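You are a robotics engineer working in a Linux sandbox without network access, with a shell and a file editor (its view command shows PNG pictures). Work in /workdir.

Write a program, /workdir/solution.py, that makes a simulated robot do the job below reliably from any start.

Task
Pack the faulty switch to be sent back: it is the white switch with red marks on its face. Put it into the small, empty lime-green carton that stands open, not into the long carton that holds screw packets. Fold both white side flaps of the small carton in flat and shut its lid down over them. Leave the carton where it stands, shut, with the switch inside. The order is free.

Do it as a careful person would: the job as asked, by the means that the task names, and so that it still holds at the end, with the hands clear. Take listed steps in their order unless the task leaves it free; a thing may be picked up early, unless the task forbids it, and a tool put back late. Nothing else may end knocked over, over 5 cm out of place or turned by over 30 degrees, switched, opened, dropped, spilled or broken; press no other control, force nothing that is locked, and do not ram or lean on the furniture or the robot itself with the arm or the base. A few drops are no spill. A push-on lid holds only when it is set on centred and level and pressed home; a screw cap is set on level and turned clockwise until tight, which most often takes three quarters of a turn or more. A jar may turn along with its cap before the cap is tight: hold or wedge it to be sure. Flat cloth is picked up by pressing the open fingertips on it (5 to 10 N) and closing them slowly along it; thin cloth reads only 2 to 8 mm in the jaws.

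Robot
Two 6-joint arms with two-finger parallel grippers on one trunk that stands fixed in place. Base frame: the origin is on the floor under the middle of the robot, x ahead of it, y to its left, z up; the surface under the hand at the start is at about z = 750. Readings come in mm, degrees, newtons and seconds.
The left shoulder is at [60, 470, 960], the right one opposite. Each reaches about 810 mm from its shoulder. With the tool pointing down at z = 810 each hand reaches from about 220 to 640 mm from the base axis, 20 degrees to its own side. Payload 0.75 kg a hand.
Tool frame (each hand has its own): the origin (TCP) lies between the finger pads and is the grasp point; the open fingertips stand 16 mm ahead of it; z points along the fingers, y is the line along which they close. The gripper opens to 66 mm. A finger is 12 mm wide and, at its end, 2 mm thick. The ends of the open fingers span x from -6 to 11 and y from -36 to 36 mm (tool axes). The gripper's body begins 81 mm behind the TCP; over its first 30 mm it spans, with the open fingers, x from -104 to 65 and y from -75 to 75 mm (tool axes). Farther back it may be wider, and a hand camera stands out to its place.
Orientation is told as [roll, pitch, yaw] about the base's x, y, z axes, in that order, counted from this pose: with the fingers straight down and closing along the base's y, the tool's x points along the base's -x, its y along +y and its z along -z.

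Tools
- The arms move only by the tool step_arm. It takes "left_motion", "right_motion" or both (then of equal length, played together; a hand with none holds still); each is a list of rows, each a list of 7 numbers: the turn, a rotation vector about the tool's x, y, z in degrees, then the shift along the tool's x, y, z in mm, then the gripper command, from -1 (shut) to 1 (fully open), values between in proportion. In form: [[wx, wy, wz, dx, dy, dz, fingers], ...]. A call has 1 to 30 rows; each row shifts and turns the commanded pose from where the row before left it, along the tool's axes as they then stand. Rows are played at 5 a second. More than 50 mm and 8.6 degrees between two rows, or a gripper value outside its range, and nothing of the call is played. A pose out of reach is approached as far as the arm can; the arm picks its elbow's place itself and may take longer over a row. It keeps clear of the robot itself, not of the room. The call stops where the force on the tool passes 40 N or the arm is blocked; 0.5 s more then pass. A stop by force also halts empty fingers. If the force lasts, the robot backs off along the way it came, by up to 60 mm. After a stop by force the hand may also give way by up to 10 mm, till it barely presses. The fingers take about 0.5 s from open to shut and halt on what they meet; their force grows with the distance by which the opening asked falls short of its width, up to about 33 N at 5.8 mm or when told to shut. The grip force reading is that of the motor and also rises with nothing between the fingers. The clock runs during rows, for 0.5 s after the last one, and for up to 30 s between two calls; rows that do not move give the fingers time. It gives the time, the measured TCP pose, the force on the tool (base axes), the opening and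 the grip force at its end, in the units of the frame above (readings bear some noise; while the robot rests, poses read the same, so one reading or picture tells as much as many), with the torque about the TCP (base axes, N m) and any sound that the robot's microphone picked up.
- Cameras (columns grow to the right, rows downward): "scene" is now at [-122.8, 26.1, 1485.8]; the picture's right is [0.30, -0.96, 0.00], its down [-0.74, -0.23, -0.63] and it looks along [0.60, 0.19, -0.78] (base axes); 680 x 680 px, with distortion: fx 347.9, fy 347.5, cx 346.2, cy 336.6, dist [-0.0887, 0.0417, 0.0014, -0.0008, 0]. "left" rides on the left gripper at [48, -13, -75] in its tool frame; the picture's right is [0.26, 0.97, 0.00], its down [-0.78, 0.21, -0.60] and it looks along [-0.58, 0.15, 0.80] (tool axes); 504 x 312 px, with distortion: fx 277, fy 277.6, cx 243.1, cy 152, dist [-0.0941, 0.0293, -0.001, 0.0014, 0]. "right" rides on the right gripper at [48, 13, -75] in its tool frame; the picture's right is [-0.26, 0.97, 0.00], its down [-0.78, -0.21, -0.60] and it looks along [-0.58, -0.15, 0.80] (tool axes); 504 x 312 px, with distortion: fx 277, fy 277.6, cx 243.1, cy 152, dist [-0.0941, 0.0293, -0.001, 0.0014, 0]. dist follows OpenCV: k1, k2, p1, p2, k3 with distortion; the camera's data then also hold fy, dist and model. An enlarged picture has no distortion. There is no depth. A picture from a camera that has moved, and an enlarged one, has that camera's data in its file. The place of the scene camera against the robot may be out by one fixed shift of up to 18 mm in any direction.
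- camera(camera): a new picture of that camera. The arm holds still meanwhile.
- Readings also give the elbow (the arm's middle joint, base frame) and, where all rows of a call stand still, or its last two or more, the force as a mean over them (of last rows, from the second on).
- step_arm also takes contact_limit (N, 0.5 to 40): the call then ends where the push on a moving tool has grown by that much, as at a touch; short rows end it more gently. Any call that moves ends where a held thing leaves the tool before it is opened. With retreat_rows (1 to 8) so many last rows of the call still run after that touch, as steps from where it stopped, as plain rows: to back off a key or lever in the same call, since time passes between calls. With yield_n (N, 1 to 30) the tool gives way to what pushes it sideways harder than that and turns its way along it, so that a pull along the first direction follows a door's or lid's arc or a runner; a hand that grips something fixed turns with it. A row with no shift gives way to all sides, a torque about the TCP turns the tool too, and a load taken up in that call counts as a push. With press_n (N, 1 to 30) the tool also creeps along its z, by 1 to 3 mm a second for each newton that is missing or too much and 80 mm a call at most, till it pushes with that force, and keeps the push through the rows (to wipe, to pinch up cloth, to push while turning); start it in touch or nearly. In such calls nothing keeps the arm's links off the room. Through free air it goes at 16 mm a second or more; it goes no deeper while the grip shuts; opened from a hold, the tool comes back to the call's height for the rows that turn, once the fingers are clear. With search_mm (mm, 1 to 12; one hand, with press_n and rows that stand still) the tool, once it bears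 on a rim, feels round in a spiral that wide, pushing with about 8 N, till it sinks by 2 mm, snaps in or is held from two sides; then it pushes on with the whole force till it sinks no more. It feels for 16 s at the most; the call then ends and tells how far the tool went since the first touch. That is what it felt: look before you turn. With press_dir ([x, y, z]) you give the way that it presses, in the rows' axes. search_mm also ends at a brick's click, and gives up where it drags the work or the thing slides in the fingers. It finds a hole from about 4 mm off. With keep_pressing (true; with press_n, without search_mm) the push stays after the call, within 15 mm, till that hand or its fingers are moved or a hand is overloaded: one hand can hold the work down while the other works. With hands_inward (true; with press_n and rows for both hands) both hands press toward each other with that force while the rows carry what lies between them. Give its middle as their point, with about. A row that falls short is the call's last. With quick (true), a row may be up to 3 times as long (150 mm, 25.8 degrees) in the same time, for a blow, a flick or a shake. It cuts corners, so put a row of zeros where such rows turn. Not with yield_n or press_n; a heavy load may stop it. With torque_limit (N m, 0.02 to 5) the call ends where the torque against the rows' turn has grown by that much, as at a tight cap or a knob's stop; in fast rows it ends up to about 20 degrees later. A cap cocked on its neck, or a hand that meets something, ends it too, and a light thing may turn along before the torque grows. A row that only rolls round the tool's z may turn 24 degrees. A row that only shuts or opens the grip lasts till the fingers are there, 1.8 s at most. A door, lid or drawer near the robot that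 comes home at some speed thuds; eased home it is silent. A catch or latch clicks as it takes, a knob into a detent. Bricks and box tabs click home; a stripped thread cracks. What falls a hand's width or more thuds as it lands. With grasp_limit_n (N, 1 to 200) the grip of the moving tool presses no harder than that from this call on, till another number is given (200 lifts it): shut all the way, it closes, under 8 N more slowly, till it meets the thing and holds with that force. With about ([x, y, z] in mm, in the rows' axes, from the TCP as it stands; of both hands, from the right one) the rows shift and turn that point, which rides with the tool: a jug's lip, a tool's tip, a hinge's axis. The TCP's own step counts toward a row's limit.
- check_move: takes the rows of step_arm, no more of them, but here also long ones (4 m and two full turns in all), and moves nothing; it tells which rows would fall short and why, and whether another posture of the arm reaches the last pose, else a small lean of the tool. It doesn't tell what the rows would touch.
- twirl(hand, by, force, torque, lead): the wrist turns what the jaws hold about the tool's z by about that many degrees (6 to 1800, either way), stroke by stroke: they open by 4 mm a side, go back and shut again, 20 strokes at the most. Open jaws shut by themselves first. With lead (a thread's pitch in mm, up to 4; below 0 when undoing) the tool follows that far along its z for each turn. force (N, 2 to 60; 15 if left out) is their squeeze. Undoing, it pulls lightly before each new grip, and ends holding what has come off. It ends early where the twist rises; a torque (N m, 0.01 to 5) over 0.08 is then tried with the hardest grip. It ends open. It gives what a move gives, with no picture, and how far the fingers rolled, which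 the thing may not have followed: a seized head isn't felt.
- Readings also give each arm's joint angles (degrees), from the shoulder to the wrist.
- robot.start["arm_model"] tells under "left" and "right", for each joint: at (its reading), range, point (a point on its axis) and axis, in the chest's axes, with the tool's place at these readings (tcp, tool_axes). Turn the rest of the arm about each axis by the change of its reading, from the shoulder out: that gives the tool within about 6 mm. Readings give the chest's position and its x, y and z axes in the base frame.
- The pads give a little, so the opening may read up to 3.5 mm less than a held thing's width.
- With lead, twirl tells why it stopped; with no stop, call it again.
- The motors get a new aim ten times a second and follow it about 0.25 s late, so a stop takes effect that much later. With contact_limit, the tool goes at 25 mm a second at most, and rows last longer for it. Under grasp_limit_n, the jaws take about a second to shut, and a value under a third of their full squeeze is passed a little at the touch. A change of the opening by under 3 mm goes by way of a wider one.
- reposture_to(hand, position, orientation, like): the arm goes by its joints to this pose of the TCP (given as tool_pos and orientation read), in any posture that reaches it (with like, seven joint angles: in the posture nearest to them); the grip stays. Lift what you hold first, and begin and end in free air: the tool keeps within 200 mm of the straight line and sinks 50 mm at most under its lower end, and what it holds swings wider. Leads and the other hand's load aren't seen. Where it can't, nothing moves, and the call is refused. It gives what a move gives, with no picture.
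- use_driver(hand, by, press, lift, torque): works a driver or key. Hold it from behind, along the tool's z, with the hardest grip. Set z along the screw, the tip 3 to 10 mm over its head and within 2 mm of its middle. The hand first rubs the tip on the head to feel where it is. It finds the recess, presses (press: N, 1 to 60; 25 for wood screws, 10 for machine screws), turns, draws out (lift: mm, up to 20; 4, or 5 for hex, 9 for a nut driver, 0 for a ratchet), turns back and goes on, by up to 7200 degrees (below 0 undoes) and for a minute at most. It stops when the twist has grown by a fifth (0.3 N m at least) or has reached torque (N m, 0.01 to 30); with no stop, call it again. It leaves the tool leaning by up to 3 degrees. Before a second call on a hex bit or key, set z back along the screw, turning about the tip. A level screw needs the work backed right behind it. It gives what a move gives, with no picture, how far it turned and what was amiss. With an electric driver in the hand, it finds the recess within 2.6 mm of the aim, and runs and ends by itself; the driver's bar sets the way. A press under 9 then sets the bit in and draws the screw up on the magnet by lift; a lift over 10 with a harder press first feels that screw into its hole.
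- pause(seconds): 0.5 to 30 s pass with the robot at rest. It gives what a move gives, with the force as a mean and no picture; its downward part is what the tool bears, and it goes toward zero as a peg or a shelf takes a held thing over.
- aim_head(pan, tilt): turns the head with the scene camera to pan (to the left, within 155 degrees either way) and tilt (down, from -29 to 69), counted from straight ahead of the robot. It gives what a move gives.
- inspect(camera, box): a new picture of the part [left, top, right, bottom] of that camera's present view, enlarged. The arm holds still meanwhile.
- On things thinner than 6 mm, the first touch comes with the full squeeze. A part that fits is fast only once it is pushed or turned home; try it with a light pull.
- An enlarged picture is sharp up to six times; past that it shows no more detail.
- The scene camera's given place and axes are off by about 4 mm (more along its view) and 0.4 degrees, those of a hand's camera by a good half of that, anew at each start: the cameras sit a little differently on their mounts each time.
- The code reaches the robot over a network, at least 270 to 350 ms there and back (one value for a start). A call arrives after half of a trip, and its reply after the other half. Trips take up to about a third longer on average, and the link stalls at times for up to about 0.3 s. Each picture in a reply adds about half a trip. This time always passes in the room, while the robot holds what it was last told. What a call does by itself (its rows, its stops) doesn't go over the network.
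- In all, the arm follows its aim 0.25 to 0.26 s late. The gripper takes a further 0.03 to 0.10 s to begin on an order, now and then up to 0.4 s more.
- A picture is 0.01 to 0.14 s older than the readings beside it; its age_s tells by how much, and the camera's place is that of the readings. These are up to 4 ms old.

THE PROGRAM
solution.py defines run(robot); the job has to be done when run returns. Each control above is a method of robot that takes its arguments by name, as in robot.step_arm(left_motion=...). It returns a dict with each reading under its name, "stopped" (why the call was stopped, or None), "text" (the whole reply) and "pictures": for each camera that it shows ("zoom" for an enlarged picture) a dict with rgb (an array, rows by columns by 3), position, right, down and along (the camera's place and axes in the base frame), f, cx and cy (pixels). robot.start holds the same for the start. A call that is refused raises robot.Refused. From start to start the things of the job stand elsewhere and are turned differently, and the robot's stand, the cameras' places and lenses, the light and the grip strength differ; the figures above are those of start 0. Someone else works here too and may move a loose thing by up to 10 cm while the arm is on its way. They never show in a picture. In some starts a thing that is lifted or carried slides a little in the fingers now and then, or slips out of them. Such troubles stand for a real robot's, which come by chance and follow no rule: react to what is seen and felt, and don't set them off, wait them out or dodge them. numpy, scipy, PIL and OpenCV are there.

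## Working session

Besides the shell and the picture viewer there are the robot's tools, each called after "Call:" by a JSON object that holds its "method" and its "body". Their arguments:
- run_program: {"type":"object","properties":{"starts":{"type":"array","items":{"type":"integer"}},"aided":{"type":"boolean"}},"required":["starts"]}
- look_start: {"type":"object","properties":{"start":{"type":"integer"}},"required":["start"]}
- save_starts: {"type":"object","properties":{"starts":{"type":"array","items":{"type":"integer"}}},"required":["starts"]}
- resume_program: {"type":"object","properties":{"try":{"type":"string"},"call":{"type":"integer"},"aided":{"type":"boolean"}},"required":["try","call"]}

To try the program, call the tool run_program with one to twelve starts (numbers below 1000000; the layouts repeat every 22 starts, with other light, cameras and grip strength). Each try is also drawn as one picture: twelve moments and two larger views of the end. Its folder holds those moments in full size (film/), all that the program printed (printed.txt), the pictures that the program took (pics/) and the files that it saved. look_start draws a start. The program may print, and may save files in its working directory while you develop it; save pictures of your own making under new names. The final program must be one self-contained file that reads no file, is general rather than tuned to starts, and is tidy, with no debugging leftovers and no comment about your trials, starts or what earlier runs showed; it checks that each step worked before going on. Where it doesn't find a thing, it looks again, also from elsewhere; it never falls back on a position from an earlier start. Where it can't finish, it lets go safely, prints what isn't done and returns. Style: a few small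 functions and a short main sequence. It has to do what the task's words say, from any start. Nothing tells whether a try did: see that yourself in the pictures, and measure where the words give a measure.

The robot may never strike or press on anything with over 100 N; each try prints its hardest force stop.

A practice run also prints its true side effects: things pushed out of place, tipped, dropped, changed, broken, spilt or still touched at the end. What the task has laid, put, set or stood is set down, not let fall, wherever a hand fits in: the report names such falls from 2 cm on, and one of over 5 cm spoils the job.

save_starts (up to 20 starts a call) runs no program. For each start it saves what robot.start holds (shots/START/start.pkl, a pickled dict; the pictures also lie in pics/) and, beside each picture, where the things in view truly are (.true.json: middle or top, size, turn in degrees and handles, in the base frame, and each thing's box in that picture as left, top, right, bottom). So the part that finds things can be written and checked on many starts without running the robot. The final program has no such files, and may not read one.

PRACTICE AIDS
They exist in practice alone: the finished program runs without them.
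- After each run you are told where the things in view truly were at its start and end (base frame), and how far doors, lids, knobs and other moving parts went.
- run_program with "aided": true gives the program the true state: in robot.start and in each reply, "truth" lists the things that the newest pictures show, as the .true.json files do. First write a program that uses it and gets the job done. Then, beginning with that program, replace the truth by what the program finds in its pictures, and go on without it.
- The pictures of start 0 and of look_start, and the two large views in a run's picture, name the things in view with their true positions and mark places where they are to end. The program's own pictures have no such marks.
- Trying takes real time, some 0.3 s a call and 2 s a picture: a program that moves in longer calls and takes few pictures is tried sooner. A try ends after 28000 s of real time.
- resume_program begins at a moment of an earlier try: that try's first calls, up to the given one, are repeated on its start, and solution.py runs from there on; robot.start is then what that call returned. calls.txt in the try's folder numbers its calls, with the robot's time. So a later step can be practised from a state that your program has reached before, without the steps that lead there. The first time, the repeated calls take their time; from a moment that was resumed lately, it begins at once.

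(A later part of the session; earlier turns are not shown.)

```bash
cd /workdir && cp final_v11.py solution.py; for s in 713714 88155; do echo == $s; grep "^sight" runs/044_start$s/log.txt; grep "fold\|^fit" runs/044_start$s/log.txt | grep -v "press<" | tail -42 | sed 's/ sw .*//; s/gap [0-9.]*//' | cut -c1-170; done
```

```text
== 713714
sight right [-9.   4.1  4.5] [-4.   1.2  5.3]
sight right [-12.7   8.    0.7] [-4.5  1.   4.8]
sight right [-6.2  3.6  1.5] [-3.   0.6  5.8]
sight left [-6.5 16.7  3.8] [ 3.1  3.7 -1.1]
sight left [-7.4 18.1  2.5] [ 3.5  3.2 -1.1]
sight left [ 1.9 17.2 -1.7] [ 2.4  3.  -2. ]
fit 16 13.843378166962964 [360.6 -37.7 749.8] 12.3 [131. 130. 131.] [13. 14. 13.]
play r 146.6 fold<persist [193 -70 847  20   4  12] err [ 1.  -0.5  0. ] Fz 5.5    T [370 -39 782] 12 0 [130.1 130.1 130.3]
play r 148.5 fold<persist [221 -63 849  20   4  12] err [1.2 0.2 0. ] Fz -9.1    T [370 -39 782] 13 0 [124.4 130.1 130.3]
play r 150.3 fold<persist [243 -58 866  20   4  12] err [0.6 0.3 0.1] Fz -0.5    T [370 -39 782] 13 0 [103.5 130.1 130.3]
play r 152.2 fold<persist [268 -53 864  16   4  12] err [1.2 0.2 1. ] Fz 0.1    T [370 -39 782] 13 0 [78.2 130.1 130.3]
play r 154.1 fold<persist [287 -49 853  11   3  12] err [-0.2 -0.4  0.9] Fz 1.7    T [370 -39 782] 13 0 [52.3 130.1 130.4]
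play r 156.0 fold<persist [302 -45 836   5   1  12] err [0.6 0.1 0.7] Fz 1.1    T [370 -39 782] 13 0 [23.5 130.1 130.4]
play r 157.5 fold<persist [306 -44 822   2   0  12] err [-0.   0.8 -0.5] Fz 0.8    T [370 -39 782] 13 0 [5.3 130.1 130.4]
play r 158.5 fold<persist [307 -44 823   0   0  13] err [ 0.3 -0.1 -0. ] Fz 1.0    T [370 -39 782] 13 0 [5.1 130.2 130.4]
fit 17 230.13032532632172 [362.5 -37.1 749.8] 12.3 [ -0.  130.  131.2] [ 228.  228.  212.  186.  194.   94.  228.  230.  228.  230.  212.  199.  186.  196.  195.  195.   
fit 18 229.66929283629662 [362.6 -37.1 749.8] 12.4 [ -0.  130.  131.2] [230. 153. 145. 162. 215. 222. 230. 228. 153. 155. 146. 146. 165. 169. 216. 216. 220. 219.]
play l 184.6 travel<fold [527  21 896  12 -26  13] err [-0.8 -0.9 -3.5] Fz -1.8    T [372 -38 782] 12 0 [-0 130.2 130.6]
play l 185.8 travel<fold [526  23 891  12 -26  12] err [-1.8  0.3 -8.3] Fz -0.3    T [372 -38 782] 12 0 [-0 130.2 130.6]
play l 187.1 travel<fold [527  23 889  12 -26  13] err [ -0.7   1.  -10.4] Fz -1.8    T [372 -38 782] 12 0 [-0 130.2 130.6]
play l 188.3 travel<fold [528  21 899  12 -26  12] err [ 0.  -1.2 -0.7] Fz -7.3    T [372 -38 782] 12 0 [-0 130.2 130.6]
fit 19 226.78817207879877 [362.4 -37.1 749.8] 12.3 [  0.  130.  131.3] [225. 227. 226.]
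play l 191.6 fold<persist [541 -10 832  12 -26  13] err [-2.   0.8 -2.9] Fz 2.9    T [365 -41 783] 12 0 [-0 140.7 130.6]
play l 193.4 fold<persist [516 -11 852   8 -23  12] err [ 3.4 -1.5  2.5] Fz -5.5    T [359 -42 782] 12 0 [-0 136.2 130.6]
play l 195.3 fold<persist [487 -12 867   4 -20  12] err [ 0.7 -0.2  1.5] Fz -7.9    T [358 -42 782] 13 0 [-0 110 130.7]
play l 197.2 fold<persist [456 -14 870   1 -16  12] err [ 1.1 -2.1  7.2] Fz -5.4    T [358 -42 782] 13 0 [-0 85.8 130.7]
play l 199.0 fold<persist [434 -18 851   2 -12  12] err [-0.4 -2.1 -1.1] Fz 4.1    T [358 -42 782] 13 0 [-0 50.9 130.7]
play l 200.9 fold<persist [420 -17 831   2  -8  12] err [ 0.1  2.  -4.5] Fz -1.2    T [358 -42 782] 13 0 [-0 13.4 130.7]
play l 202.3 fold<persist [417 -20 822   3  -6  12] err [ 1.5 -0.1 -0.6] Fz 4.9   thud T [358 -43 782] 13 0 [-0 -0 130.8]
play l 203.3 fold<persist [416 -22 826   4  -6  12] err [ 1.3 -1.9  2.3] Fz -2.6    T [358 -43 782] 12 0 [-0 -0 130.9]
fit 20 250.03477789122485 [350.2 -43.5 750. ] 12.1 [ -0.   -0.  131.5] [249. 249. 236. 139. 140. 136. 250. 250. 250. 250. 235. 236. 176. 169. 134. 133. 144. 131.]
fit 21 248.3433778442722 [350.2 -43.5 749.9] 12.1 [ -0.   -0.  131.7] [ 248. -486. -444. -263.  -59.   66.  246.  247.  -inf  -inf -444. -453. -262. -261.  -59. -189. -18
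play l 226.1 travel<fold [309 141 928   5 -20 -78] err [-2.1  0.4  3.9] Fz 6.6    T [360 -44 782] 12 0 [-0 -0 131]
play l 227.4 travel<fold [307 141 922   4 -19 -78] err [-4.2  0.9 -2.4] Fz -1.6    T [360 -44 782] 12 0 [-0 -0 131]
play l 228.7 travel<fold [311 142 922   4 -19 -78] err [ 0.   1.7 -2. ] Fz -1.8    T [360 -44 782] 12 0 [-0 -0 131]
fit 22 252.78091742876677 [350.2 -43.5 749.9] 12.1 [ -0.   -0.  131.7] [251. 251. 253.]
play l 231.6 fold<persist [316 117 859   4 -19 -78] err [-0.  -0.3 -0.2] Fz 3.0    T [360 -44 782] 12 0 [-0 -0 131]
play l 233.5 fold<persist [320  98 880   4 -19 -78] err [-0.1  1.6 -1.2] Fz -0.8    T [360 -45 782] 12 0 [-0 -0 124.6]
play l 235.3 fold<persist [325  75 906   4 -19 -78] err [-0.2  1.  -1.6] Fz -0.7    T [360 -45 782] 12 0 [-0 -0 112.7]
play l 237.2 fold<persist [331  45 923   4 -19 -78] err [-0.3  0.7 -0.5] Fz -2.3    T [360 -46 782] 12 0 [-0 -0 98.2]
play l 239.1 fold<persist [340   7 919   4 -17 -78] err [ 0.5 -0.7 -0.5] Fz -2.2    T [360 -46 782] 12 0 [-0 -0 77.4]
play l 240.9 fold<persist [345 -18 904   3 -14 -78] err [-0.1  0.5 -0.8] Fz -3.2    T [360 -46 782] 12 0 [-0 -0 59.2]
play l 242.8 fold<persist [350 -43 887   2 -10 -78] err [ 0.2 -0.1 -1. ] Fz -3.7    T [360 -46 782] 12 0 [-0 -0 40.9]
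play l 244.7 fold<persist [356 -64 865   3 -10 -78] err [ 1.5 -2.2 -0.5] Fz -2.9    T [360 -46 782] 12 0 [-0 -0 23.3]
play l 246.6 fold<persist [357 -74 840   4 -10 -78] err [ 0.5 -1.6  1.6] Fz 5.2    T [360 -46 782] 12 0 [-0 -0 7.8]
play l 247.6 fold<persist [357 -75 832   5 -10 -78] err [-0.1 -0.9 -0.7] Fz -0.7    T [360 -46 782] 12 0 [-0 -0 2.6]
play l 248.9 fold<persist [360 -79 830   6 -11 -78] err [ 2.8 -2.9  4.7] Fz 1.4    T [361 -47 782] 12 0 [-0 -0 1.1]
fit 23 100.82010436898734 [345.6 -36.6 749.9] 13.7 [0. 0. 0.] [  83.   83.   -2. -118. -352. -341.   84.  101.   84.  101.   12.   -6. -225. -221. -384. -435. -438. -428.
== 88155
sight right [12.  -4.9  1.3] [ 1.8  2.8 -0.9]
sight right [13.7 -8.1 -0. ] [ 1.6  2.3 -0.4]
sight right [13.1 -9.4  0.8] [ 1.2  2.3 -0.4]
sight left [15.3  7.6  2.2] [-3.  -0.3 -4.3]
sight left [17.2  4.5  2.1] [-3.6  0.5 -3.9]
sight left [12.4  0.4  0.3] [-2.1  0.3 -3.7]
fit 14 194.74424303617533 [384.2  61.3 750. ] -76.6 [130.  130.5 129.9] [195. 195. 195.]
play l 150.1 fold<persist [349 224 832   4 -20 -77] err [-1.5  0.  -0.1] Fz 6.0    T [376 60 782] -76 0 [130 130 130.2]
play l 152.0 fold<persist [356 201 851   5 -19 -77] err [ 0.6 -0.5  1.6] Fz -10.4    T [376 60 782] -76 0 [124.6 130.1 130.2]
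play l 153.8 fold<persist [361 179 865   5 -20 -77] err [ 0.4 -0.2 -0.9] Fz -1.1    T [376 60 782] -76 0 [104.2 130.1 130.3]
play l 155.6 fold<persist [368 155 863   4 -16 -77] err [ 0.6  0.2 -0.1] Fz -0.3    T [376 60 782] -76 0 [80.3 130.1 130.3]
play l 157.4 fold<persist [371 136 852   3 -11 -77] err [-0.2  1.  -0.2] Fz 0.0    T [376 60 782] -76 0 [53.5 130.1 130.3]
play l 159.2 fold<persist [376 121 835   1  -5 -77] err [ 0.9 -0.3  0.2] Fz 0.1    T [376 60 782] -76 0 [25.3 130.1 130.4]
play l 160.7 fold<persist [377 116 822   1  -2 -77] err [ 0.8  0.  -0. ] Fz 0.7    T [376 60 782] -76 0 [8.6 130.1 130.4]
play l 161.7 fold<persist [376 115 823   0   0 -77] err [ 0.  -0.1 -0.3] Fz 0.7    T [376 60 782] -76 0 [8 130.1 130.4]
fit 15 196.6428456994904 [383.7  62.5 750.1] -76.7 [ -0.  130.5 129.9] [197. 197. 182. 143. 110. 118. 197. 197. 197. 197. 181. 181. 143. 143. 110. 110. 118. 118.]
fit 16 198.03257519881583 [383.8  62.6 750.1] -76.7 [ -0.  130.5 129.9] [198. 103. 102. 104. 112. 183. 198. 198. 102. 100. 102. 101. 104. 104. 112. 182. 183. 183.]
play r 184.8 travel<fold [ 432 -116  903   -4   20  104] err [-0.3  4.7  6.1] Fz 7.1    T [376 62 782] -76 0 [-0 130.2 130.5]
play r 186.1 travel<fold [ 430 -123  896   -5   19  104] err [-2.  -2.2 -0.8] Fz 1.2    T [376 62 782] -76 0 [-0 130.2 130.5]
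play r 187.3 travel<fold [ 433 -119  899   -5   20  103] err [0.5 1.2 2. ] Fz 0.4    T [376 62 782] -76 0 [-0 130.2 130.5]
fit 17 199.36019802977614 [383.8  62.6 750.1] -76.7 [ -0.  130.6 129.9] [199. 199. 199.]
play r 190.3 fold<persist [428 -94 834  -4  20 103] err [1.  3.4 2.2] Fz 6.5    T [376 62 782] -76 0 [-0 130.2 130.5]
play r 192.1 fold<persist [421 -71 854  -5  19 103] err [0.2 0.1 0.7] Fz -6.4    T [376 62 782] -76 0 [-0 118.1 130.5]
play r 194.0 fold<persist [415 -49 866  -4  19 103] err [ 0.1 -0.2 -1.3] Fz -2.0    T [376 62 782] -76 0 [-0 97.5 130.5]
play r 196.0 fold<persist [411 -26 861  -4  15 103] err [ 1.  -1.1 -0.4] Fz -1.6    T [376 62 782] -76 0 [-0 72.5 130.6]
play r 197.8 fold<persist [405  -6 848  -2  10 103] err [ 0.1 -0.1 -0.7] Fz -1.5    T [376 62 782] -76 0 [-0 45 130.6]
play r 199.6 fold<persist [402   8 831  -1   4 103] err [-0.1  0.2 -0.1] Fz -2.5    T [376 62 782] -76 0 [-0 19.1 130.6]
play r 200.8 fold<persist [402  10 822  -1   2 104] err [ 0.2  0.1 -0.1] Fz -0.8    T [376 62 782] -76 0 [-0 8.6 130.6]
play r 201.8 fold<persist [401  11 823   0   0 103] err [-0.1  0.5 -0.7] Fz -2.1    T [376 62 782] -76 0 [-0 8.3 130.6]
fit 18 210.4820741867553 [384.1  62.6 750.2] -76.6 [ -0.   -0.  129.9] [210. 210. 195. 157. 122. 104. 210. 210. 210. 210. 195. 195. 158. 158. 121. 117. 104. 104.]
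fit 19 210.315424483363 [384.   62.6 750.2] -76.6 [ -0.   -0.  129.9] [ 210. -464. -334.   60.  187.  158.  210.  210.  -inf -540. -334. -330.   59.   60.  187.  182.  15
play l 226.4 travel<fold [560 109 925  -5 -23  13] err [-1.5 -1.3 -3.1] Fz 3.4    T [376 62 782] -76 0 [-0 -0 130.7]
play l 227.6 travel<fold [560 109 923  -5 -24  14] err [-1.1 -1.8 -5. ] Fz -4.7    T [376 62 782] -76 0 [-0 -0 130.7]
play l 228.8 travel<fold [561 110 922  -5 -24  14] err [-0.4 -0.8 -6.2] Fz 3.9    T [376 62 782] -76 0 [-0 -0 130.7]
play l 230.1 travel<fold [560 111 920  -5 -24  14] err [-0.8  0.1 -7.9] Fz 3.3    T [376 62 782] -76 0 [-0 -0 130.7]
fit 20 209.96718047300033 [384.   62.6 750.2] -76.6 [ -0.   -0.  129.9] [209. 209. 210.]
play l 232.9 fold<persist [555  82 866  -6 -23  14] err [ 2.7 -2.3  3.5] Fz 0.5    T [376 62 782] -76 0 [-0 -0 130.7]
play l 234.7 fold<persist [526  85 886  -7 -22  13] err [-0.6  1.2 -1.1] Fz 0.5    T [371 61 782] -75 0 [-0 -0 122.3]
play l 236.6 fold<persist [498  83 912  -7 -22  13] err [-0.2  0.9 -0.2] Fz 1.4    T [371 62 782] -75 0 [-0 -0 108.9]
play l 238.4 fold<persist [469  78 927  -7 -22  13] err [0.  1.  0.8] Fz 2.0    T [371 62 782] -75 0 [-0 -0 94.9]
play l 240.2 fold<persist [436  76 920  -6 -20  13] err [0.5 1.  1.3] Fz 1.9    T [371 62 782] -75 0 [-0 -0 78.2]
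play l 242.0 fold<persist [408  69 906  -5 -16  14] err [-0.3  0.2  1.1] Fz -1.0    T [371 62 782] -75 0 [-0 -0 60.7]
play l 243.8 fold<persist [385  63 888  -4 -12  14] err [0.3 0.1 0.2] Fz 6.0    T [371 62 782] -75 0 [-0 -0 43.8]
play l 245.7 fold<persist [365  59 865  -3  -7  13] err [-0.3  0.4 -0.5] Fz 5.9    T [371 62 782] -75 0 [-0 -0 26.9]
play l 247.5 fold<persist [355  54 840  -1  -3  13] err [ 0.4 -1.6  1.7] Fz 1.9    T [371 62 782] -75 0 [-0 -0 11.9]
play l 248.5 fold<persist [354  55 833  -1  -2  13] err [ 0.3 -0.2  0.4] Fz -0.3    T [371 62 782] -75 0 [-0 -0 8.3]
play l 249.8 fold<persist [353  55 825   0   0  13] err [ 1.3  0.4 -0. ] Fz 0.4    T [371 62 782] -75 0 [-0 -0 3.7]
fit 21 93.77897438089894 [379.8  63.5 750.1] -75.0 [-0.  -0.   0.1] [  94.   94.   82. -326. -220. -214.   94.   94.   94.   94.   84. -124. -340. -382. -293. -344. -299.
```

```bash
cd /workdir && cmp solution.py final_v11.py && echo same && wc -l solution.py && ls runs | tail -8 && ls runs/043* | head -30
```

```text
same
1176 solution.py
043_start584628
043_start617435
043_start713714
043_start778210
043_start88155
043_start883269
044_start713714
044_start88155
runs/043_start105681:
calls.txt
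film
film.png
pics
printed.txt
solution.py

runs/043_start107380:
calls.txt
film
film.png
pics
printed.txt
solution.py

runs/043_start228751:
calls.txt
film
film.png
pics
printed.txt
solution.py

runs/043_start426481:
calls.txt
film
film.png
pics
printed.txt
```

```bash
cd /workdir && for s in 107380 426481 883269 88155; do echo == $s; ls runs/043_start$s/pics | grep png | tr '\n' ' '; echo; cat runs/043_start$s/printed.txt | head -20; done; cat mont.py
```

```text
== 107380
000_left.png 000_right.png 000_scene.png 005_scene.png 006_zoom.png 009_right.png 012_right.png 015_right.png 018_zoom.png 020_left.png 024_left.png 027_left.png 030_zoom.png 031_zoom.png 032_zoom.png 035_right.png 037_right.png 053_zoom.png 069_right.png 073_zoom.png 074_zoom.png 078_zoom.png 099_zoom.png 100_zoom.png 103_zoom.png 123_zoom.png 124_zoom.png 129_zoom.png 131_scene.png 155_zoom.png 
Done: the switch is in the carton, with the flaps folded in and the lid shut.
== 426481
000_left.png 000_right.png 000_scene.png 005_scene.png 006_zoom.png 009_right.png 012_right.png 015_right.png 018_zoom.png 021_left.png 023_left.png 027_left.png 030_zoom.png 031_zoom.png 032_zoom.png 035_right.png 037_right.png 056_zoom.png 072_right.png 077_zoom.png 078_zoom.png 084_zoom.png 105_zoom.png 106_zoom.png 110_zoom.png 130_zoom.png 131_zoom.png 137_zoom.png 158_zoom.png 
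Done: the switch is in the carton, with the flaps folded in and the lid shut.
== 883269
000_left.png 000_right.png 000_scene.png 005_scene.png 006_zoom.png 009_right.png 012_right.png 015_right.png 018_zoom.png 021_left.png 024_left.png 027_left.png 030_zoom.png 031_zoom.png 032_zoom.png 033_zoom.png 034_zoom.png 037_right.png 039_right.png 042_right.png 044_right.png 045_zoom.png 049_zoom.png 070_zoom.png 071_zoom.png 074_right.png 077_right.png 090_zoom.png 106_right.png 110_zoom.png 111_zoom.png 112_zoom.png 115_zoom.png 135_zoom.png 136_zoom.png 140_zoom.png 142_scene.png 165_zoom.png 
Done: the switch is in the carton, with the flaps folded in and the lid shut.
== 88155
000_left.png 000_right.png 000_scene.png 005_scene.png 006_zoom.png 009_right.png 012_right.png 015_right.png 018_zoom.png 020_left.png 023_left.png 026_left.png 029_zoom.png 030_zoom.png 031_zoom.png 034_right.png 036_right.png 054_zoom.png 071_right.png 076_zoom.png 077_zoom.png 080_zoom.png 101_zoom.png 102_zoom.png 106_zoom.png 126_zoom.png 128_zoom.png 130_zoom.png 154_zoom.png 
Done: the switch is in the carton, with the flaps folded in and the lid shut.
import sys
from PIL import Image
out,cols,w=sys.argv[1],int(sys.argv[2]),int(sys.argv[3]); fs=sys.argv[4:]
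ims=[Image.open(f).convert('RGB') for f in fs]; ims=[i.resize((w,int(i.size[1]*w/i.size[0])),Image.LANCZOS) for i in ims]
h=max(i.size[1] for i in ims); rows=(len(ims)+cols-1)//cols
W=Image.new('RGB',(cols*w,rows*h))
for k,i in enumerate(ims): W.paste(i,((k%cols)*w,(k//cols)*h))
W.save(out)
```

```bash
cd /workdir && sed -n 1,420p solution.py
```

```text
"""Put the red-marked switch into the small lime carton, fold its flaps in and shut its lid.

Lengths are in mm and angles in degrees. The carton's own frame stands on the table under its
middle, with x along its length and y towards the hinge of the lid. A hand pose is
[x, y, z, lean_x, lean_y, yaw]: the fingertips' place, how far they point away from straight
down, and the hand's turn about the vertical.
"""
from contextlib import suppress
from dataclasses import dataclass, replace
from functools import cache, cached_property
from itertools import product

import cv2
import numpy as np
from scipy import ndimage
from scipy.optimize import least_squares
from scipy.spatial.transform import Rotation

TABLE = 750.0
UP = np.array([0.0, 0.0, 1.0])


class Trouble(Exception):
    """A step that could not be done."""


def rotation(vector):
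    return Rotation.from_rotvec(vector, degrees=True).as_matrix()


def turn_between(axes, other):
    """Rotation vector, in base axes, that takes axes to other."""
    return Rotation.from_matrix(other @ axes.T).as_rotvec(degrees=True)


def heading(angle):
    return np.array([np.cos(np.radians(angle)), np.sin(np.radians(angle)), 0.0])


def bearing(vector):
    return np.degrees(np.arctan2(vector[1], vector[0]))


def wrap(angle, period=360):
    return (angle + period / 2) % period - period / 2


# ---------------------------------------------------------------- the carton's shape

OTHER, WHITE, GREEN = range(3)
OUTER_COLOURS = [WHITE] + [GREEN, OTHER, GREEN] * 2 + [WHITE, WHITE, GREEN, GREEN]
FLAP_PANELS = (7, 8)
LID = 2


@dataclass(frozen=True)
class Hinge:
    """A folding panel: the side it stands on, its crease's place and its length."""
    name: str
    side: np.ndarray
    offset: float
    height: float
    length: float

    def point(self, angle, radius, clear=0.0):
        """A point of the panel at this opening angle, or one that far clear of its outer face."""
        cos, sin = heading(angle)[:2]
        return (self.side * (self.offset - radius * cos + clear * sin)
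                + UP * (self.height + radius * sin + clear * cos))


HINGES = [Hinge("the first side flap", heading(180), 99.6, 63.5, 69.7),
          Hinge("the second side flap", heading(0), 99.6, 63.5, 69.7),
          Hinge("the lid", heading(90), 62.0, 65.3, 126.5)]


@dataclass(frozen=True)
class Carton:
    origin: np.ndarray
    axes: np.ndarray
    angles: tuple = (130.0, 130.0, 130.0)

    def world(self, points):
        return np.asarray(points) @ self.axes.T + self.origin

    def local(self, points):
        return (np.asarray(points) - self.origin) @ self.axes

    def contains(self, points):
        return (abs(self.local(points)[..., :2]) < (97, 60)).all(-1)

    def is_flat(self, part):
        return self.angles[part] < 8

    def opened(self, part, angle):
        return replace(self, angles=tuple(angle if i == part else a for i, a in enumerate(self.angles)))

    def turned(self, angle):
        return replace(self, axes=rotation(angle * UP) @ self.axes)

    def apart(self, other):
        """How far the walls of the two stand from each other at most."""
        return np.linalg.norm((self.panels() - other.panels())[0], axis=1).max()

    def panels(self):
        """Corners of floor, wall prints, flaps, lid and tuck lip, anticlockwise as seen from outside."""
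        x, y = heading(0), heading(90)
        foot, rim = (np.array([(side * along, side * -62, height) for side in (1, -1) for along in (-100, split, 100)])
                     for split, height in ((18, 0), (25, 64.3)))
        quads = [foot[[5, 3, 2, 0]] + UP] + [[foot[i], foot[i - 5], rim[i - 5], rim[i]] for i in range(6)]
        for flap, angle in zip(HINGES[:LID], self.angles):
            root, edge = flap.point(angle, 0), flap.point(angle, flap.length)
            quads.append([root - 59 * y, root + 61 * y, edge + 58 * y, edge - 26.7 * y])
        for half, near, far in ((100.3, (0, 1.2), (126, 1.2)), (94.5, (123, 0), (123, -21.4))):
            a, b = (HINGES[LID].point(self.angles[LID], *p) for p in (near, far))
            quads.append([a + half * x, a - half * x, b - half * x, b + half * x])
        return self.world(quads)

    def surface(self):
        """Points spread over everything but the floor."""
        points = []
        for a, b, c, d in self.panels()[1:]:
            counts = [int(np.linalg.norm(side) / 13) + 2 for side in (b - a, d - a)]
            points += list(np.linspace(np.linspace(a, b, counts[0]), np.linspace(d, c, counts[0]), counts[1]))
        return np.vstack(points)


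# ---------------------------------------------------------------- seeing

TIGHT, LOOSE = 0.15, 5.0


class View:
    """An undistorted picture and its camera."""

    def __init__(self, picture):
        self.lens = np.array([[picture["f"], 0, picture["cx"]],
                              [0, picture.get("fy", picture["f"]), picture["cy"]], [0, 0, 1]])
        rgb = cv2.undistort(np.asarray(picture["rgb"]), self.lens, np.array(picture.get("dist", [0.0] * 5)))
        self.rgb = cv2.GaussianBlur(rgb.astype(np.float32), (0, 0), 0.7)
        self.position = np.array(picture["position"], float)
        self.axes = np.array([picture["right"], picture["down"], picture["along"]], float).T
        self.hidden = np.zeros(rgb.shape[:2], np.uint8)
        self.pale = self.rgb.min(2)
        self.lime = self.rgb[..., 1] - self.rgb[..., [0, 2]].max(2)

    def project(self, points):
        seen = (points - self.position) @ self.axes @ self.lens.T
        return seen[..., :2] / np.maximum(seen[..., 2:], 1.0)

    def rays(self, pixels):
        return np.c_[pixels, np.ones(len(pixels))] @ np.linalg.inv(self.lens).T @ self.axes.T

    def shows(self, pixels):
        return sample(1 - self.hidden, pixels, order=0, mode="constant") > 0

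    @cached_property
    def colours(self):
        """How much each pixel looks like white card and like lime print, from 0 to 1."""
        top = self.rgb.max(2) + 8
        bright = np.clip((self.pale / np.percentile(self.pale, 99) - 0.3) / 0.25, 0, 1)
        plain = np.clip((self.pale / top - 0.62) / 0.12, 0, 1)
        return np.dstack([bright * plain, np.clip((self.lime / top - 0.1) / 0.12, 0, 1)])

    def depth(self, points):
        return (points - self.position) @ self.axes[:, 2]

    def mapped(self, image, grid):
        """What an image of this view shows at a grid of points."""
        return cv2.remap(image, self.project(grid).astype(np.float32), None, cv2.INTER_LINEAR)


def level_grid(low, high, height):
    """Points a millimetre apart between two corners, the columns along x and the rows along y."""
    x, y = np.meshgrid(np.arange(low[0], high[0], 1.0), np.arange(low[1], high[1], 1.0))
    return np.dstack([x, y, np.full_like(x, height)])


def sample(image, pixels, order=1, mode="nearest"):
    return ndimage.map_coordinates(image, [pixels[..., 1], pixels[..., 0]], order=order, mode=mode)


def trace(view, panels, pixels):
    """Colour and depth of the carton's nearest panel at these pixels."""
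    rays = view.rays(pixels)
    corners = panels - view.position
    rims = np.cross(corners, np.roll(corners, -1, 1))
    colour, depth = np.full(len(rays), OTHER), np.full(len(rays), np.inf)
    for corner, rim, outer in zip(corners[:, 0], rims, OUTER_COLOURS):
        normal = rim.sum(0)
        facing = normal @ corner
        distance = facing / (rays @ normal + 1e-9)
        hit = (rays @ rim.T * facing > 0).all(1) & (distance < depth)
        colour[hit], depth[hit] = outer if facing < 0 else WHITE, distance[hit]
    return colour, depth


def match_carton(view, guesses, span, cell):
    """Slide each guess's outline over the picture by up to span pixels; the best come first."""
    colours = view.colours - np.float32([0.35, 0])
    colours[view.hidden > 0] = 0
    small = cv2.resize(colours, None, fx=1 / cell, fy=1 / cell, interpolation=cv2.INTER_AREA)
    slide, margin = int(span / cell), 80
    small = np.pad(small, ((margin, margin), (margin, margin), (0, 0)))
    found = []
    for guess in guesses:
        panels = guess.panels()
        cells = view.project(panels).reshape(-1, 2) / cell
        left, top = np.maximum(cells.min(0) - 3, slide - margin).astype(int)
        right, bottom = np.minimum(cells.max(0) + 4, np.array(small.shape[1::-1]) - margin - slide).astype(int)
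        if right <= left or bottom <= top:
            continue
        grid = np.dstack(np.meshgrid(np.arange(left, right), np.arange(top, bottom)))
        colour = trace(view, panels, (grid.reshape(-1, 2) + 0.5) * cell - 0.5)[0].reshape(grid.shape[:2])
        white, green = colour == WHITE, colour == GREEN
        around = cv2.dilate(white.astype(np.uint8), np.ones((5, 5))) > 0
        pattern = np.dstack([white * 1.0 - (around & ~white), green * 1.5 - white])
        window = small[top + margin - slide:bottom + margin + slide, left + margin - slide:right + margin + slide]
        scores = cv2.matchTemplate(window, pattern.astype(np.float32), cv2.TM_CCORR)
        _, score, _, best = cv2.minMaxLoc(scores / np.sqrt((pattern ** 2).sum()))
        middle = guess.origin + 65 * UP
        ray = view.rays([view.project(middle) + (np.array(best) - slide) * cell])[0]
        origin = view.position + ray * (middle[2] - view.position[2]) / ray[2] - 65 * UP
        found.append((score, replace(guess, origin=origin)))
    return [carton for _, carton in sorted(found, key=lambda item: -item[0])]


def edge_on(view, panel):
    normal, sight = np.cross(panel[1] - panel[0], panel[3] - panel[0]), panel[0] - view.position
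    return abs(normal @ sight) < 0.12 * np.linalg.norm(normal) * np.linalg.norm(sight)


def edge_points(panels, spots):
    panel, corner, share = spots
    return panels[panel, corner] * (1 - share[:, None]) + panels[panel, (corner + 1) % 4] * share[:, None]


def find_edges(view, carton, reach):
    """Spots on the carton's visible outlines, their normals, and the edges found along these.

    Also tells which edges are strong, and which have to show because the colour changes there.
    """
    panels = carton.panels()
    telling = [i for i in range(1, len(panels)) if not (i in FLAP_PANELS and edge_on(view, panels[i]))]
    spots = [g.ravel() for g in np.meshgrid(telling, np.arange(4), np.linspace(0.06, 0.94, 12))]
    points = edge_points(panels, spots)
    pixels = view.project(points)
    along = view.project(edge_points(panels, spots[:2] + [spots[2] + 0.05])) - pixels
    length = np.linalg.norm(along, axis=1) + 1e-9
    normal = along[:, ::-1] * [-1, 1] / length[:, None]
    (before, near), (after, far) = (trace(view, panels, pixels + step * normal) for step in (-2, 2))
    in_front = trace(view, panels, pixels)[1] > view.depth(points) - 1
    white = (before == WHITE) | (after == WHITE)
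    gap = np.maximum(near, far) > np.minimum(near, far) + 15
    wide = np.equal([trace(view, panels, pixels + step * normal)[0] for step in (-5, 5)], [before, after]).all(0)
    keep = (((before != after) | (white & gap)) & in_front & wide & view.shows(pixels)
            & (length > 0.3 * np.median(length)))
    colour = np.where(white, WHITE, GREEN)
    rising = (1 * (after == colour) - (before == colour))[keep, None]
    pixels, normal = pixels[keep], normal[keep]
    steps = np.arange(-reach - 1, reach + 1.1, 0.5)
    line = pixels[:, None] + steps[:, None] * normal[:, None]
    profile = np.where(white[keep, None], sample(view.pale, line), sample(view.lime, line))
    rise = (profile[:, 4:] - profile[:, :-4]) * view.shows(line[:, 2:-2])
    contrast = np.where(rising, rising * rise, abs(rise))
    best = (contrast * np.exp(-0.5 * (steps[2:-2] / reach) ** 2)).argmax(1)
    rows = np.arange(len(best))
    return [s[keep] for s in spots], normal, line[rows, best + 2], contrast[rows, best] > 8, rising[:, 0] != 0


def miscoloured(view, carton):
    """How many spots of a grid over the carton show lime where it is white, or white where it is lime."""
    panels = carton.panels()
    corners = view.project(panels).reshape(-1, 2)
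    pixels = np.dstack(np.meshgrid(*np.linspace(corners.min(0), corners.max(0), 30).T)).reshape(-1, 2)
    colour = trace(view, panels, pixels)[0] * view.shows(pixels)
    white, green = (sample(view.colours[..., layer], pixels) for layer in range(2))
    return green[colour == WHITE].sum() + white[colour == GREEN].sum()


def fit_carton(view, guess, reaches, slack):
    """Fit the carton's outlines to the picture; gives the support for the fit, and the carton.

    slack tells how far height, tilt and hinge angles may differ from the guess. Support is the
    count of outline spots seen in place, less a price for each one missing and for wrong colours.
    """
    height, tilt, *angles = slack
    spread = np.array([300, 300, height, tilt, tilt, 100, *angles])

    def varied(change):
        return Carton(guess.origin + change[:3], rotation(change[3:6]) @ guess.axes,
                      tuple(guess.angles + change[6:]))

    def misfit(change):
        return ((view.project(edge_points(varied(change).panels(), spots)) - found) * normal).sum(1) * strong

    def cost(change):
        miss = misfit(change)
        return np.r_[miss / (1 + (miss / (0.7 + reach / 5)) ** 2) ** 0.4, change / spread]

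    change = np.zeros(9)
    for reach in reaches:
        spots, normal, found, strong, due = find_edges(view, varied(change), reach)
        if strong.sum() < 20:
            return -np.inf, guess
        change = least_squares(cost, change, max_nfev=8).x
    in_place = np.clip(np.where(strong, 2 - abs(misfit(change)), -2), -0.5 - due, 1).sum()
    return in_place - miscoloured(view, varied(change)), varied(change)


def best_fit(view, guesses, reaches, slack):
    """The best supported fit, or None; panels stand as in the first guess unless that is clearly wrong."""
    fits = []
    for guess in guesses:
        turned = np.not_equal(guess.angles, guesses[0].angles)
        support, carton = fit_carton(view, guess, reaches, (*slack[:2], *np.where(turned, LOOSE, slack[2])))
        fits.append((support - 15 * turned.any(), carton))
    support, carton = max(fits, key=lambda fit: fit[0], default=(0, None))
    return carton if support > 40 else None


def locate_carton(view, shapes, slack):
    """The carton close to where these guesses have it, in a picture that shows it large."""
    guesses = list(shapes)
    for shape in shapes:
        guesses += match_carton(view, [shape.turned(yaw) for yaw in range(-12, 13, 4)], 60, 4)[:2]
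    return best_fit(view, guesses, (14, 9, 5, 3), slack)


SWITCH_HEIGHT = 17.0
MARK = 22.6 + 7.5j
MARKS = np.array([MARK, MARK.conjugate(), -MARK, -MARK.conjugate()])
FACE = np.array([complex(x, y) for x, y in product(np.linspace(-27, 27, 28), np.linspace(-11, 11, 12))])


@dataclass(frozen=True)
class Switch:
    """The middle of its underside and the direction of its length."""
    foot: np.ndarray
    yaw: float


def at(image, places):
    """Values of a map at places written as complex numbers."""
    return sample(image, np.stack([places.real, places.imag], -1))


def above_median(rows):
    return np.maximum(rows - np.median(rows, axis=1, keepdims=True), 1e-9)


def standardised(values):
    values = values - values.mean(-1, keepdims=True)
    return values / (np.linalg.norm(values, axis=-1, keepdims=True) + 1e-9)


def find_marked_plate(view, low, high, sized=False):
    """The white plate with a red cross in each corner, if it lies face up between these corners.

    With sized, its height comes from how large it looks instead of from the table's.
    """
    rgb = view.mapped(view.rgb, level_grid(low, high, TABLE + SWITCH_HEIGHT)) / np.percentile(view.pale, 99.8)
    rgb = cv2.GaussianBlur(rgb, (0, 0), 1.8)
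    red, pale = rgb[..., 0] - rgb[..., 1] - abs(rgb[..., 1] - rgb[..., 2]), rgb.min(2)
    peaks = (red == cv2.dilate(red, np.ones((9, 9)))) & (red - cv2.blur(red, (15, 15)) > 0.02) & (pale > 0.2)
    spots = np.argwhere(peaks) @ [1j, 1]
    size_slack = max(0.13, 22 / (view.position[2] - TABLE - SWITCH_HEIGHT))
    first, second = np.nonzero(np.triu(abs(abs(spots[:, None] - spots) / abs(2 * MARK) - 1) < size_slack))
    if not len(first):
        return None
    middles = np.tile((spots[first] + spots[second]) / 2, 2)
    turns = np.concatenate([(spots[first] - spots[second]) / (2 * mark) for mark in MARKS[:2]])
    faces = middles[:, None] + turns[:, None] * FACE
    pattern = np.exp(-0.5 * (abs(FACE[:, None] - MARKS) / 3) ** 2).sum(1)
    likeness = standardised(above_median(at(red, faces)) ** 0.7) @ standardised(pattern)
    likeness[np.percentile(at(pale, faces), 25, axis=1) < 0.3] = 0
    likeness[np.median(at(pale / (rgb.max(2) + 0.03), faces), axis=1) < 0.74] = 0
    best = likeness.argmax()
    if likeness[best] < 0.78:
        return None
    marks = middles[best] + turns[best] * MARKS
    patch = np.array([complex(*p) for p in product(range(-5, 6), repeat=2) if np.hypot(*p) < 5.5])
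    for _ in range(3):
        weight = above_median(at(red, marks[:, None] + patch))
        marks = marks + weight @ patch / weight.sum(1)
    turn = np.vdot(MARKS, marks) / np.vdot(MARKS, MARKS)
    top = np.array([low[0] + marks.mean().real, low[1] + marks.mean().imag, TABLE + SWITCH_HEIGHT])
    top = view.position + (top - view.position) / abs(turn) if sized else top
    return Switch(top - SWITCH_HEIGHT * UP, np.degrees(np.angle(turn)))


def find_fallen_switch(view, low, high, carton, earlier):
    """The switch any way up: dark spots on the carton's floor, or a white block that the earlier view lacks."""
    grid = level_grid(low, high, TABLE + SWITCH_HEIGHT / 2)
    pixels, pale = view.project(grid), view.mapped(view.pale, grid)
    depth = trace(view, carton.panels(), pixels.reshape(-1, 2))[1].reshape(pale.shape)
    floor = carton.contains(grid) & (depth > view.depth(grid)) & view.shows(pixels)
    spots = ndimage.binary_erosion(floor, iterations=8) & (pale < 0.7 * ndimage.grey_closing(pale, 9))
    if spots.sum() > 70:
        return Switch(np.r_[grid[spots].mean(0)[:2], TABLE], 0)
    whiteness, whiteness_before = (seen.mapped(seen.colours, grid)[..., 0] for seen in (view, earlier))
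    white = (whiteness > 0.3) & np.isinf(depth) & (pale > 1.6 * ndimage.grey_opening(pale, 45))
    blobs = ndimage.label(ndimage.binary_opening(ndimage.binary_closing(white, iterations=4), iterations=4))[0]
    for number in set(blobs[pale > 0.75 * np.percentile(view.pale, 99.8)]) - {0}:
        blob = blobs == number
        corners = cv2.boxPoints(cv2.minAreaRect(np.float32(grid[blob][:, :2])))
        sides = np.diff(corners[:3], axis=0)
        width, length = sorted(np.linalg.norm(sides, axis=1))
        if 38 < length < 72 and 17 < width < 0.6 * length and np.mean(whiteness_before[blob] > 0.7) < 0.4:
            return Switch(np.r_[corners.mean(0), TABLE], bearing(max(sides, key=np.linalg.norm)))
    return None


CARTON_LOOKS = [(None, TIGHT), (0, TIGHT), (0, LOOSE), (20, LOOSE), (-20, LOOSE)]


class Head:
    """The scene camera and its latest sight of the carton."""

    def __init__(self, robot):
```

```bash
cd /workdir && python3 mont.py /tmp/m1.png 4 400 runs/043_start107380/pics/069_right.png runs/043_start107380/pics/074_zoom.png runs/043_start107380/pics/124_zoom.png runs/043_start107380/pics/155_zoom.png runs/043_start426481/pics/072_right.png runs/043_start426481/pics/078_zoom.png runs/043_start426481/pics/131_zoom.png runs/043_start426481/pics/158_zoom.png runs/043_start883269/pics/106_right.png runs/043_start883269/pics/111_zoom.png runs/043_start883269/pics/136_zoom.png runs/043_start883269/pics/165_zoom.png runs/043_start88155/pics/071_right.png runs/043_start88155/pics/077_zoom.png runs/043_start88155/pics/128_zoom.png runs/043_start88155/pics/154_zoom.png
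```

```text
(no output)
```

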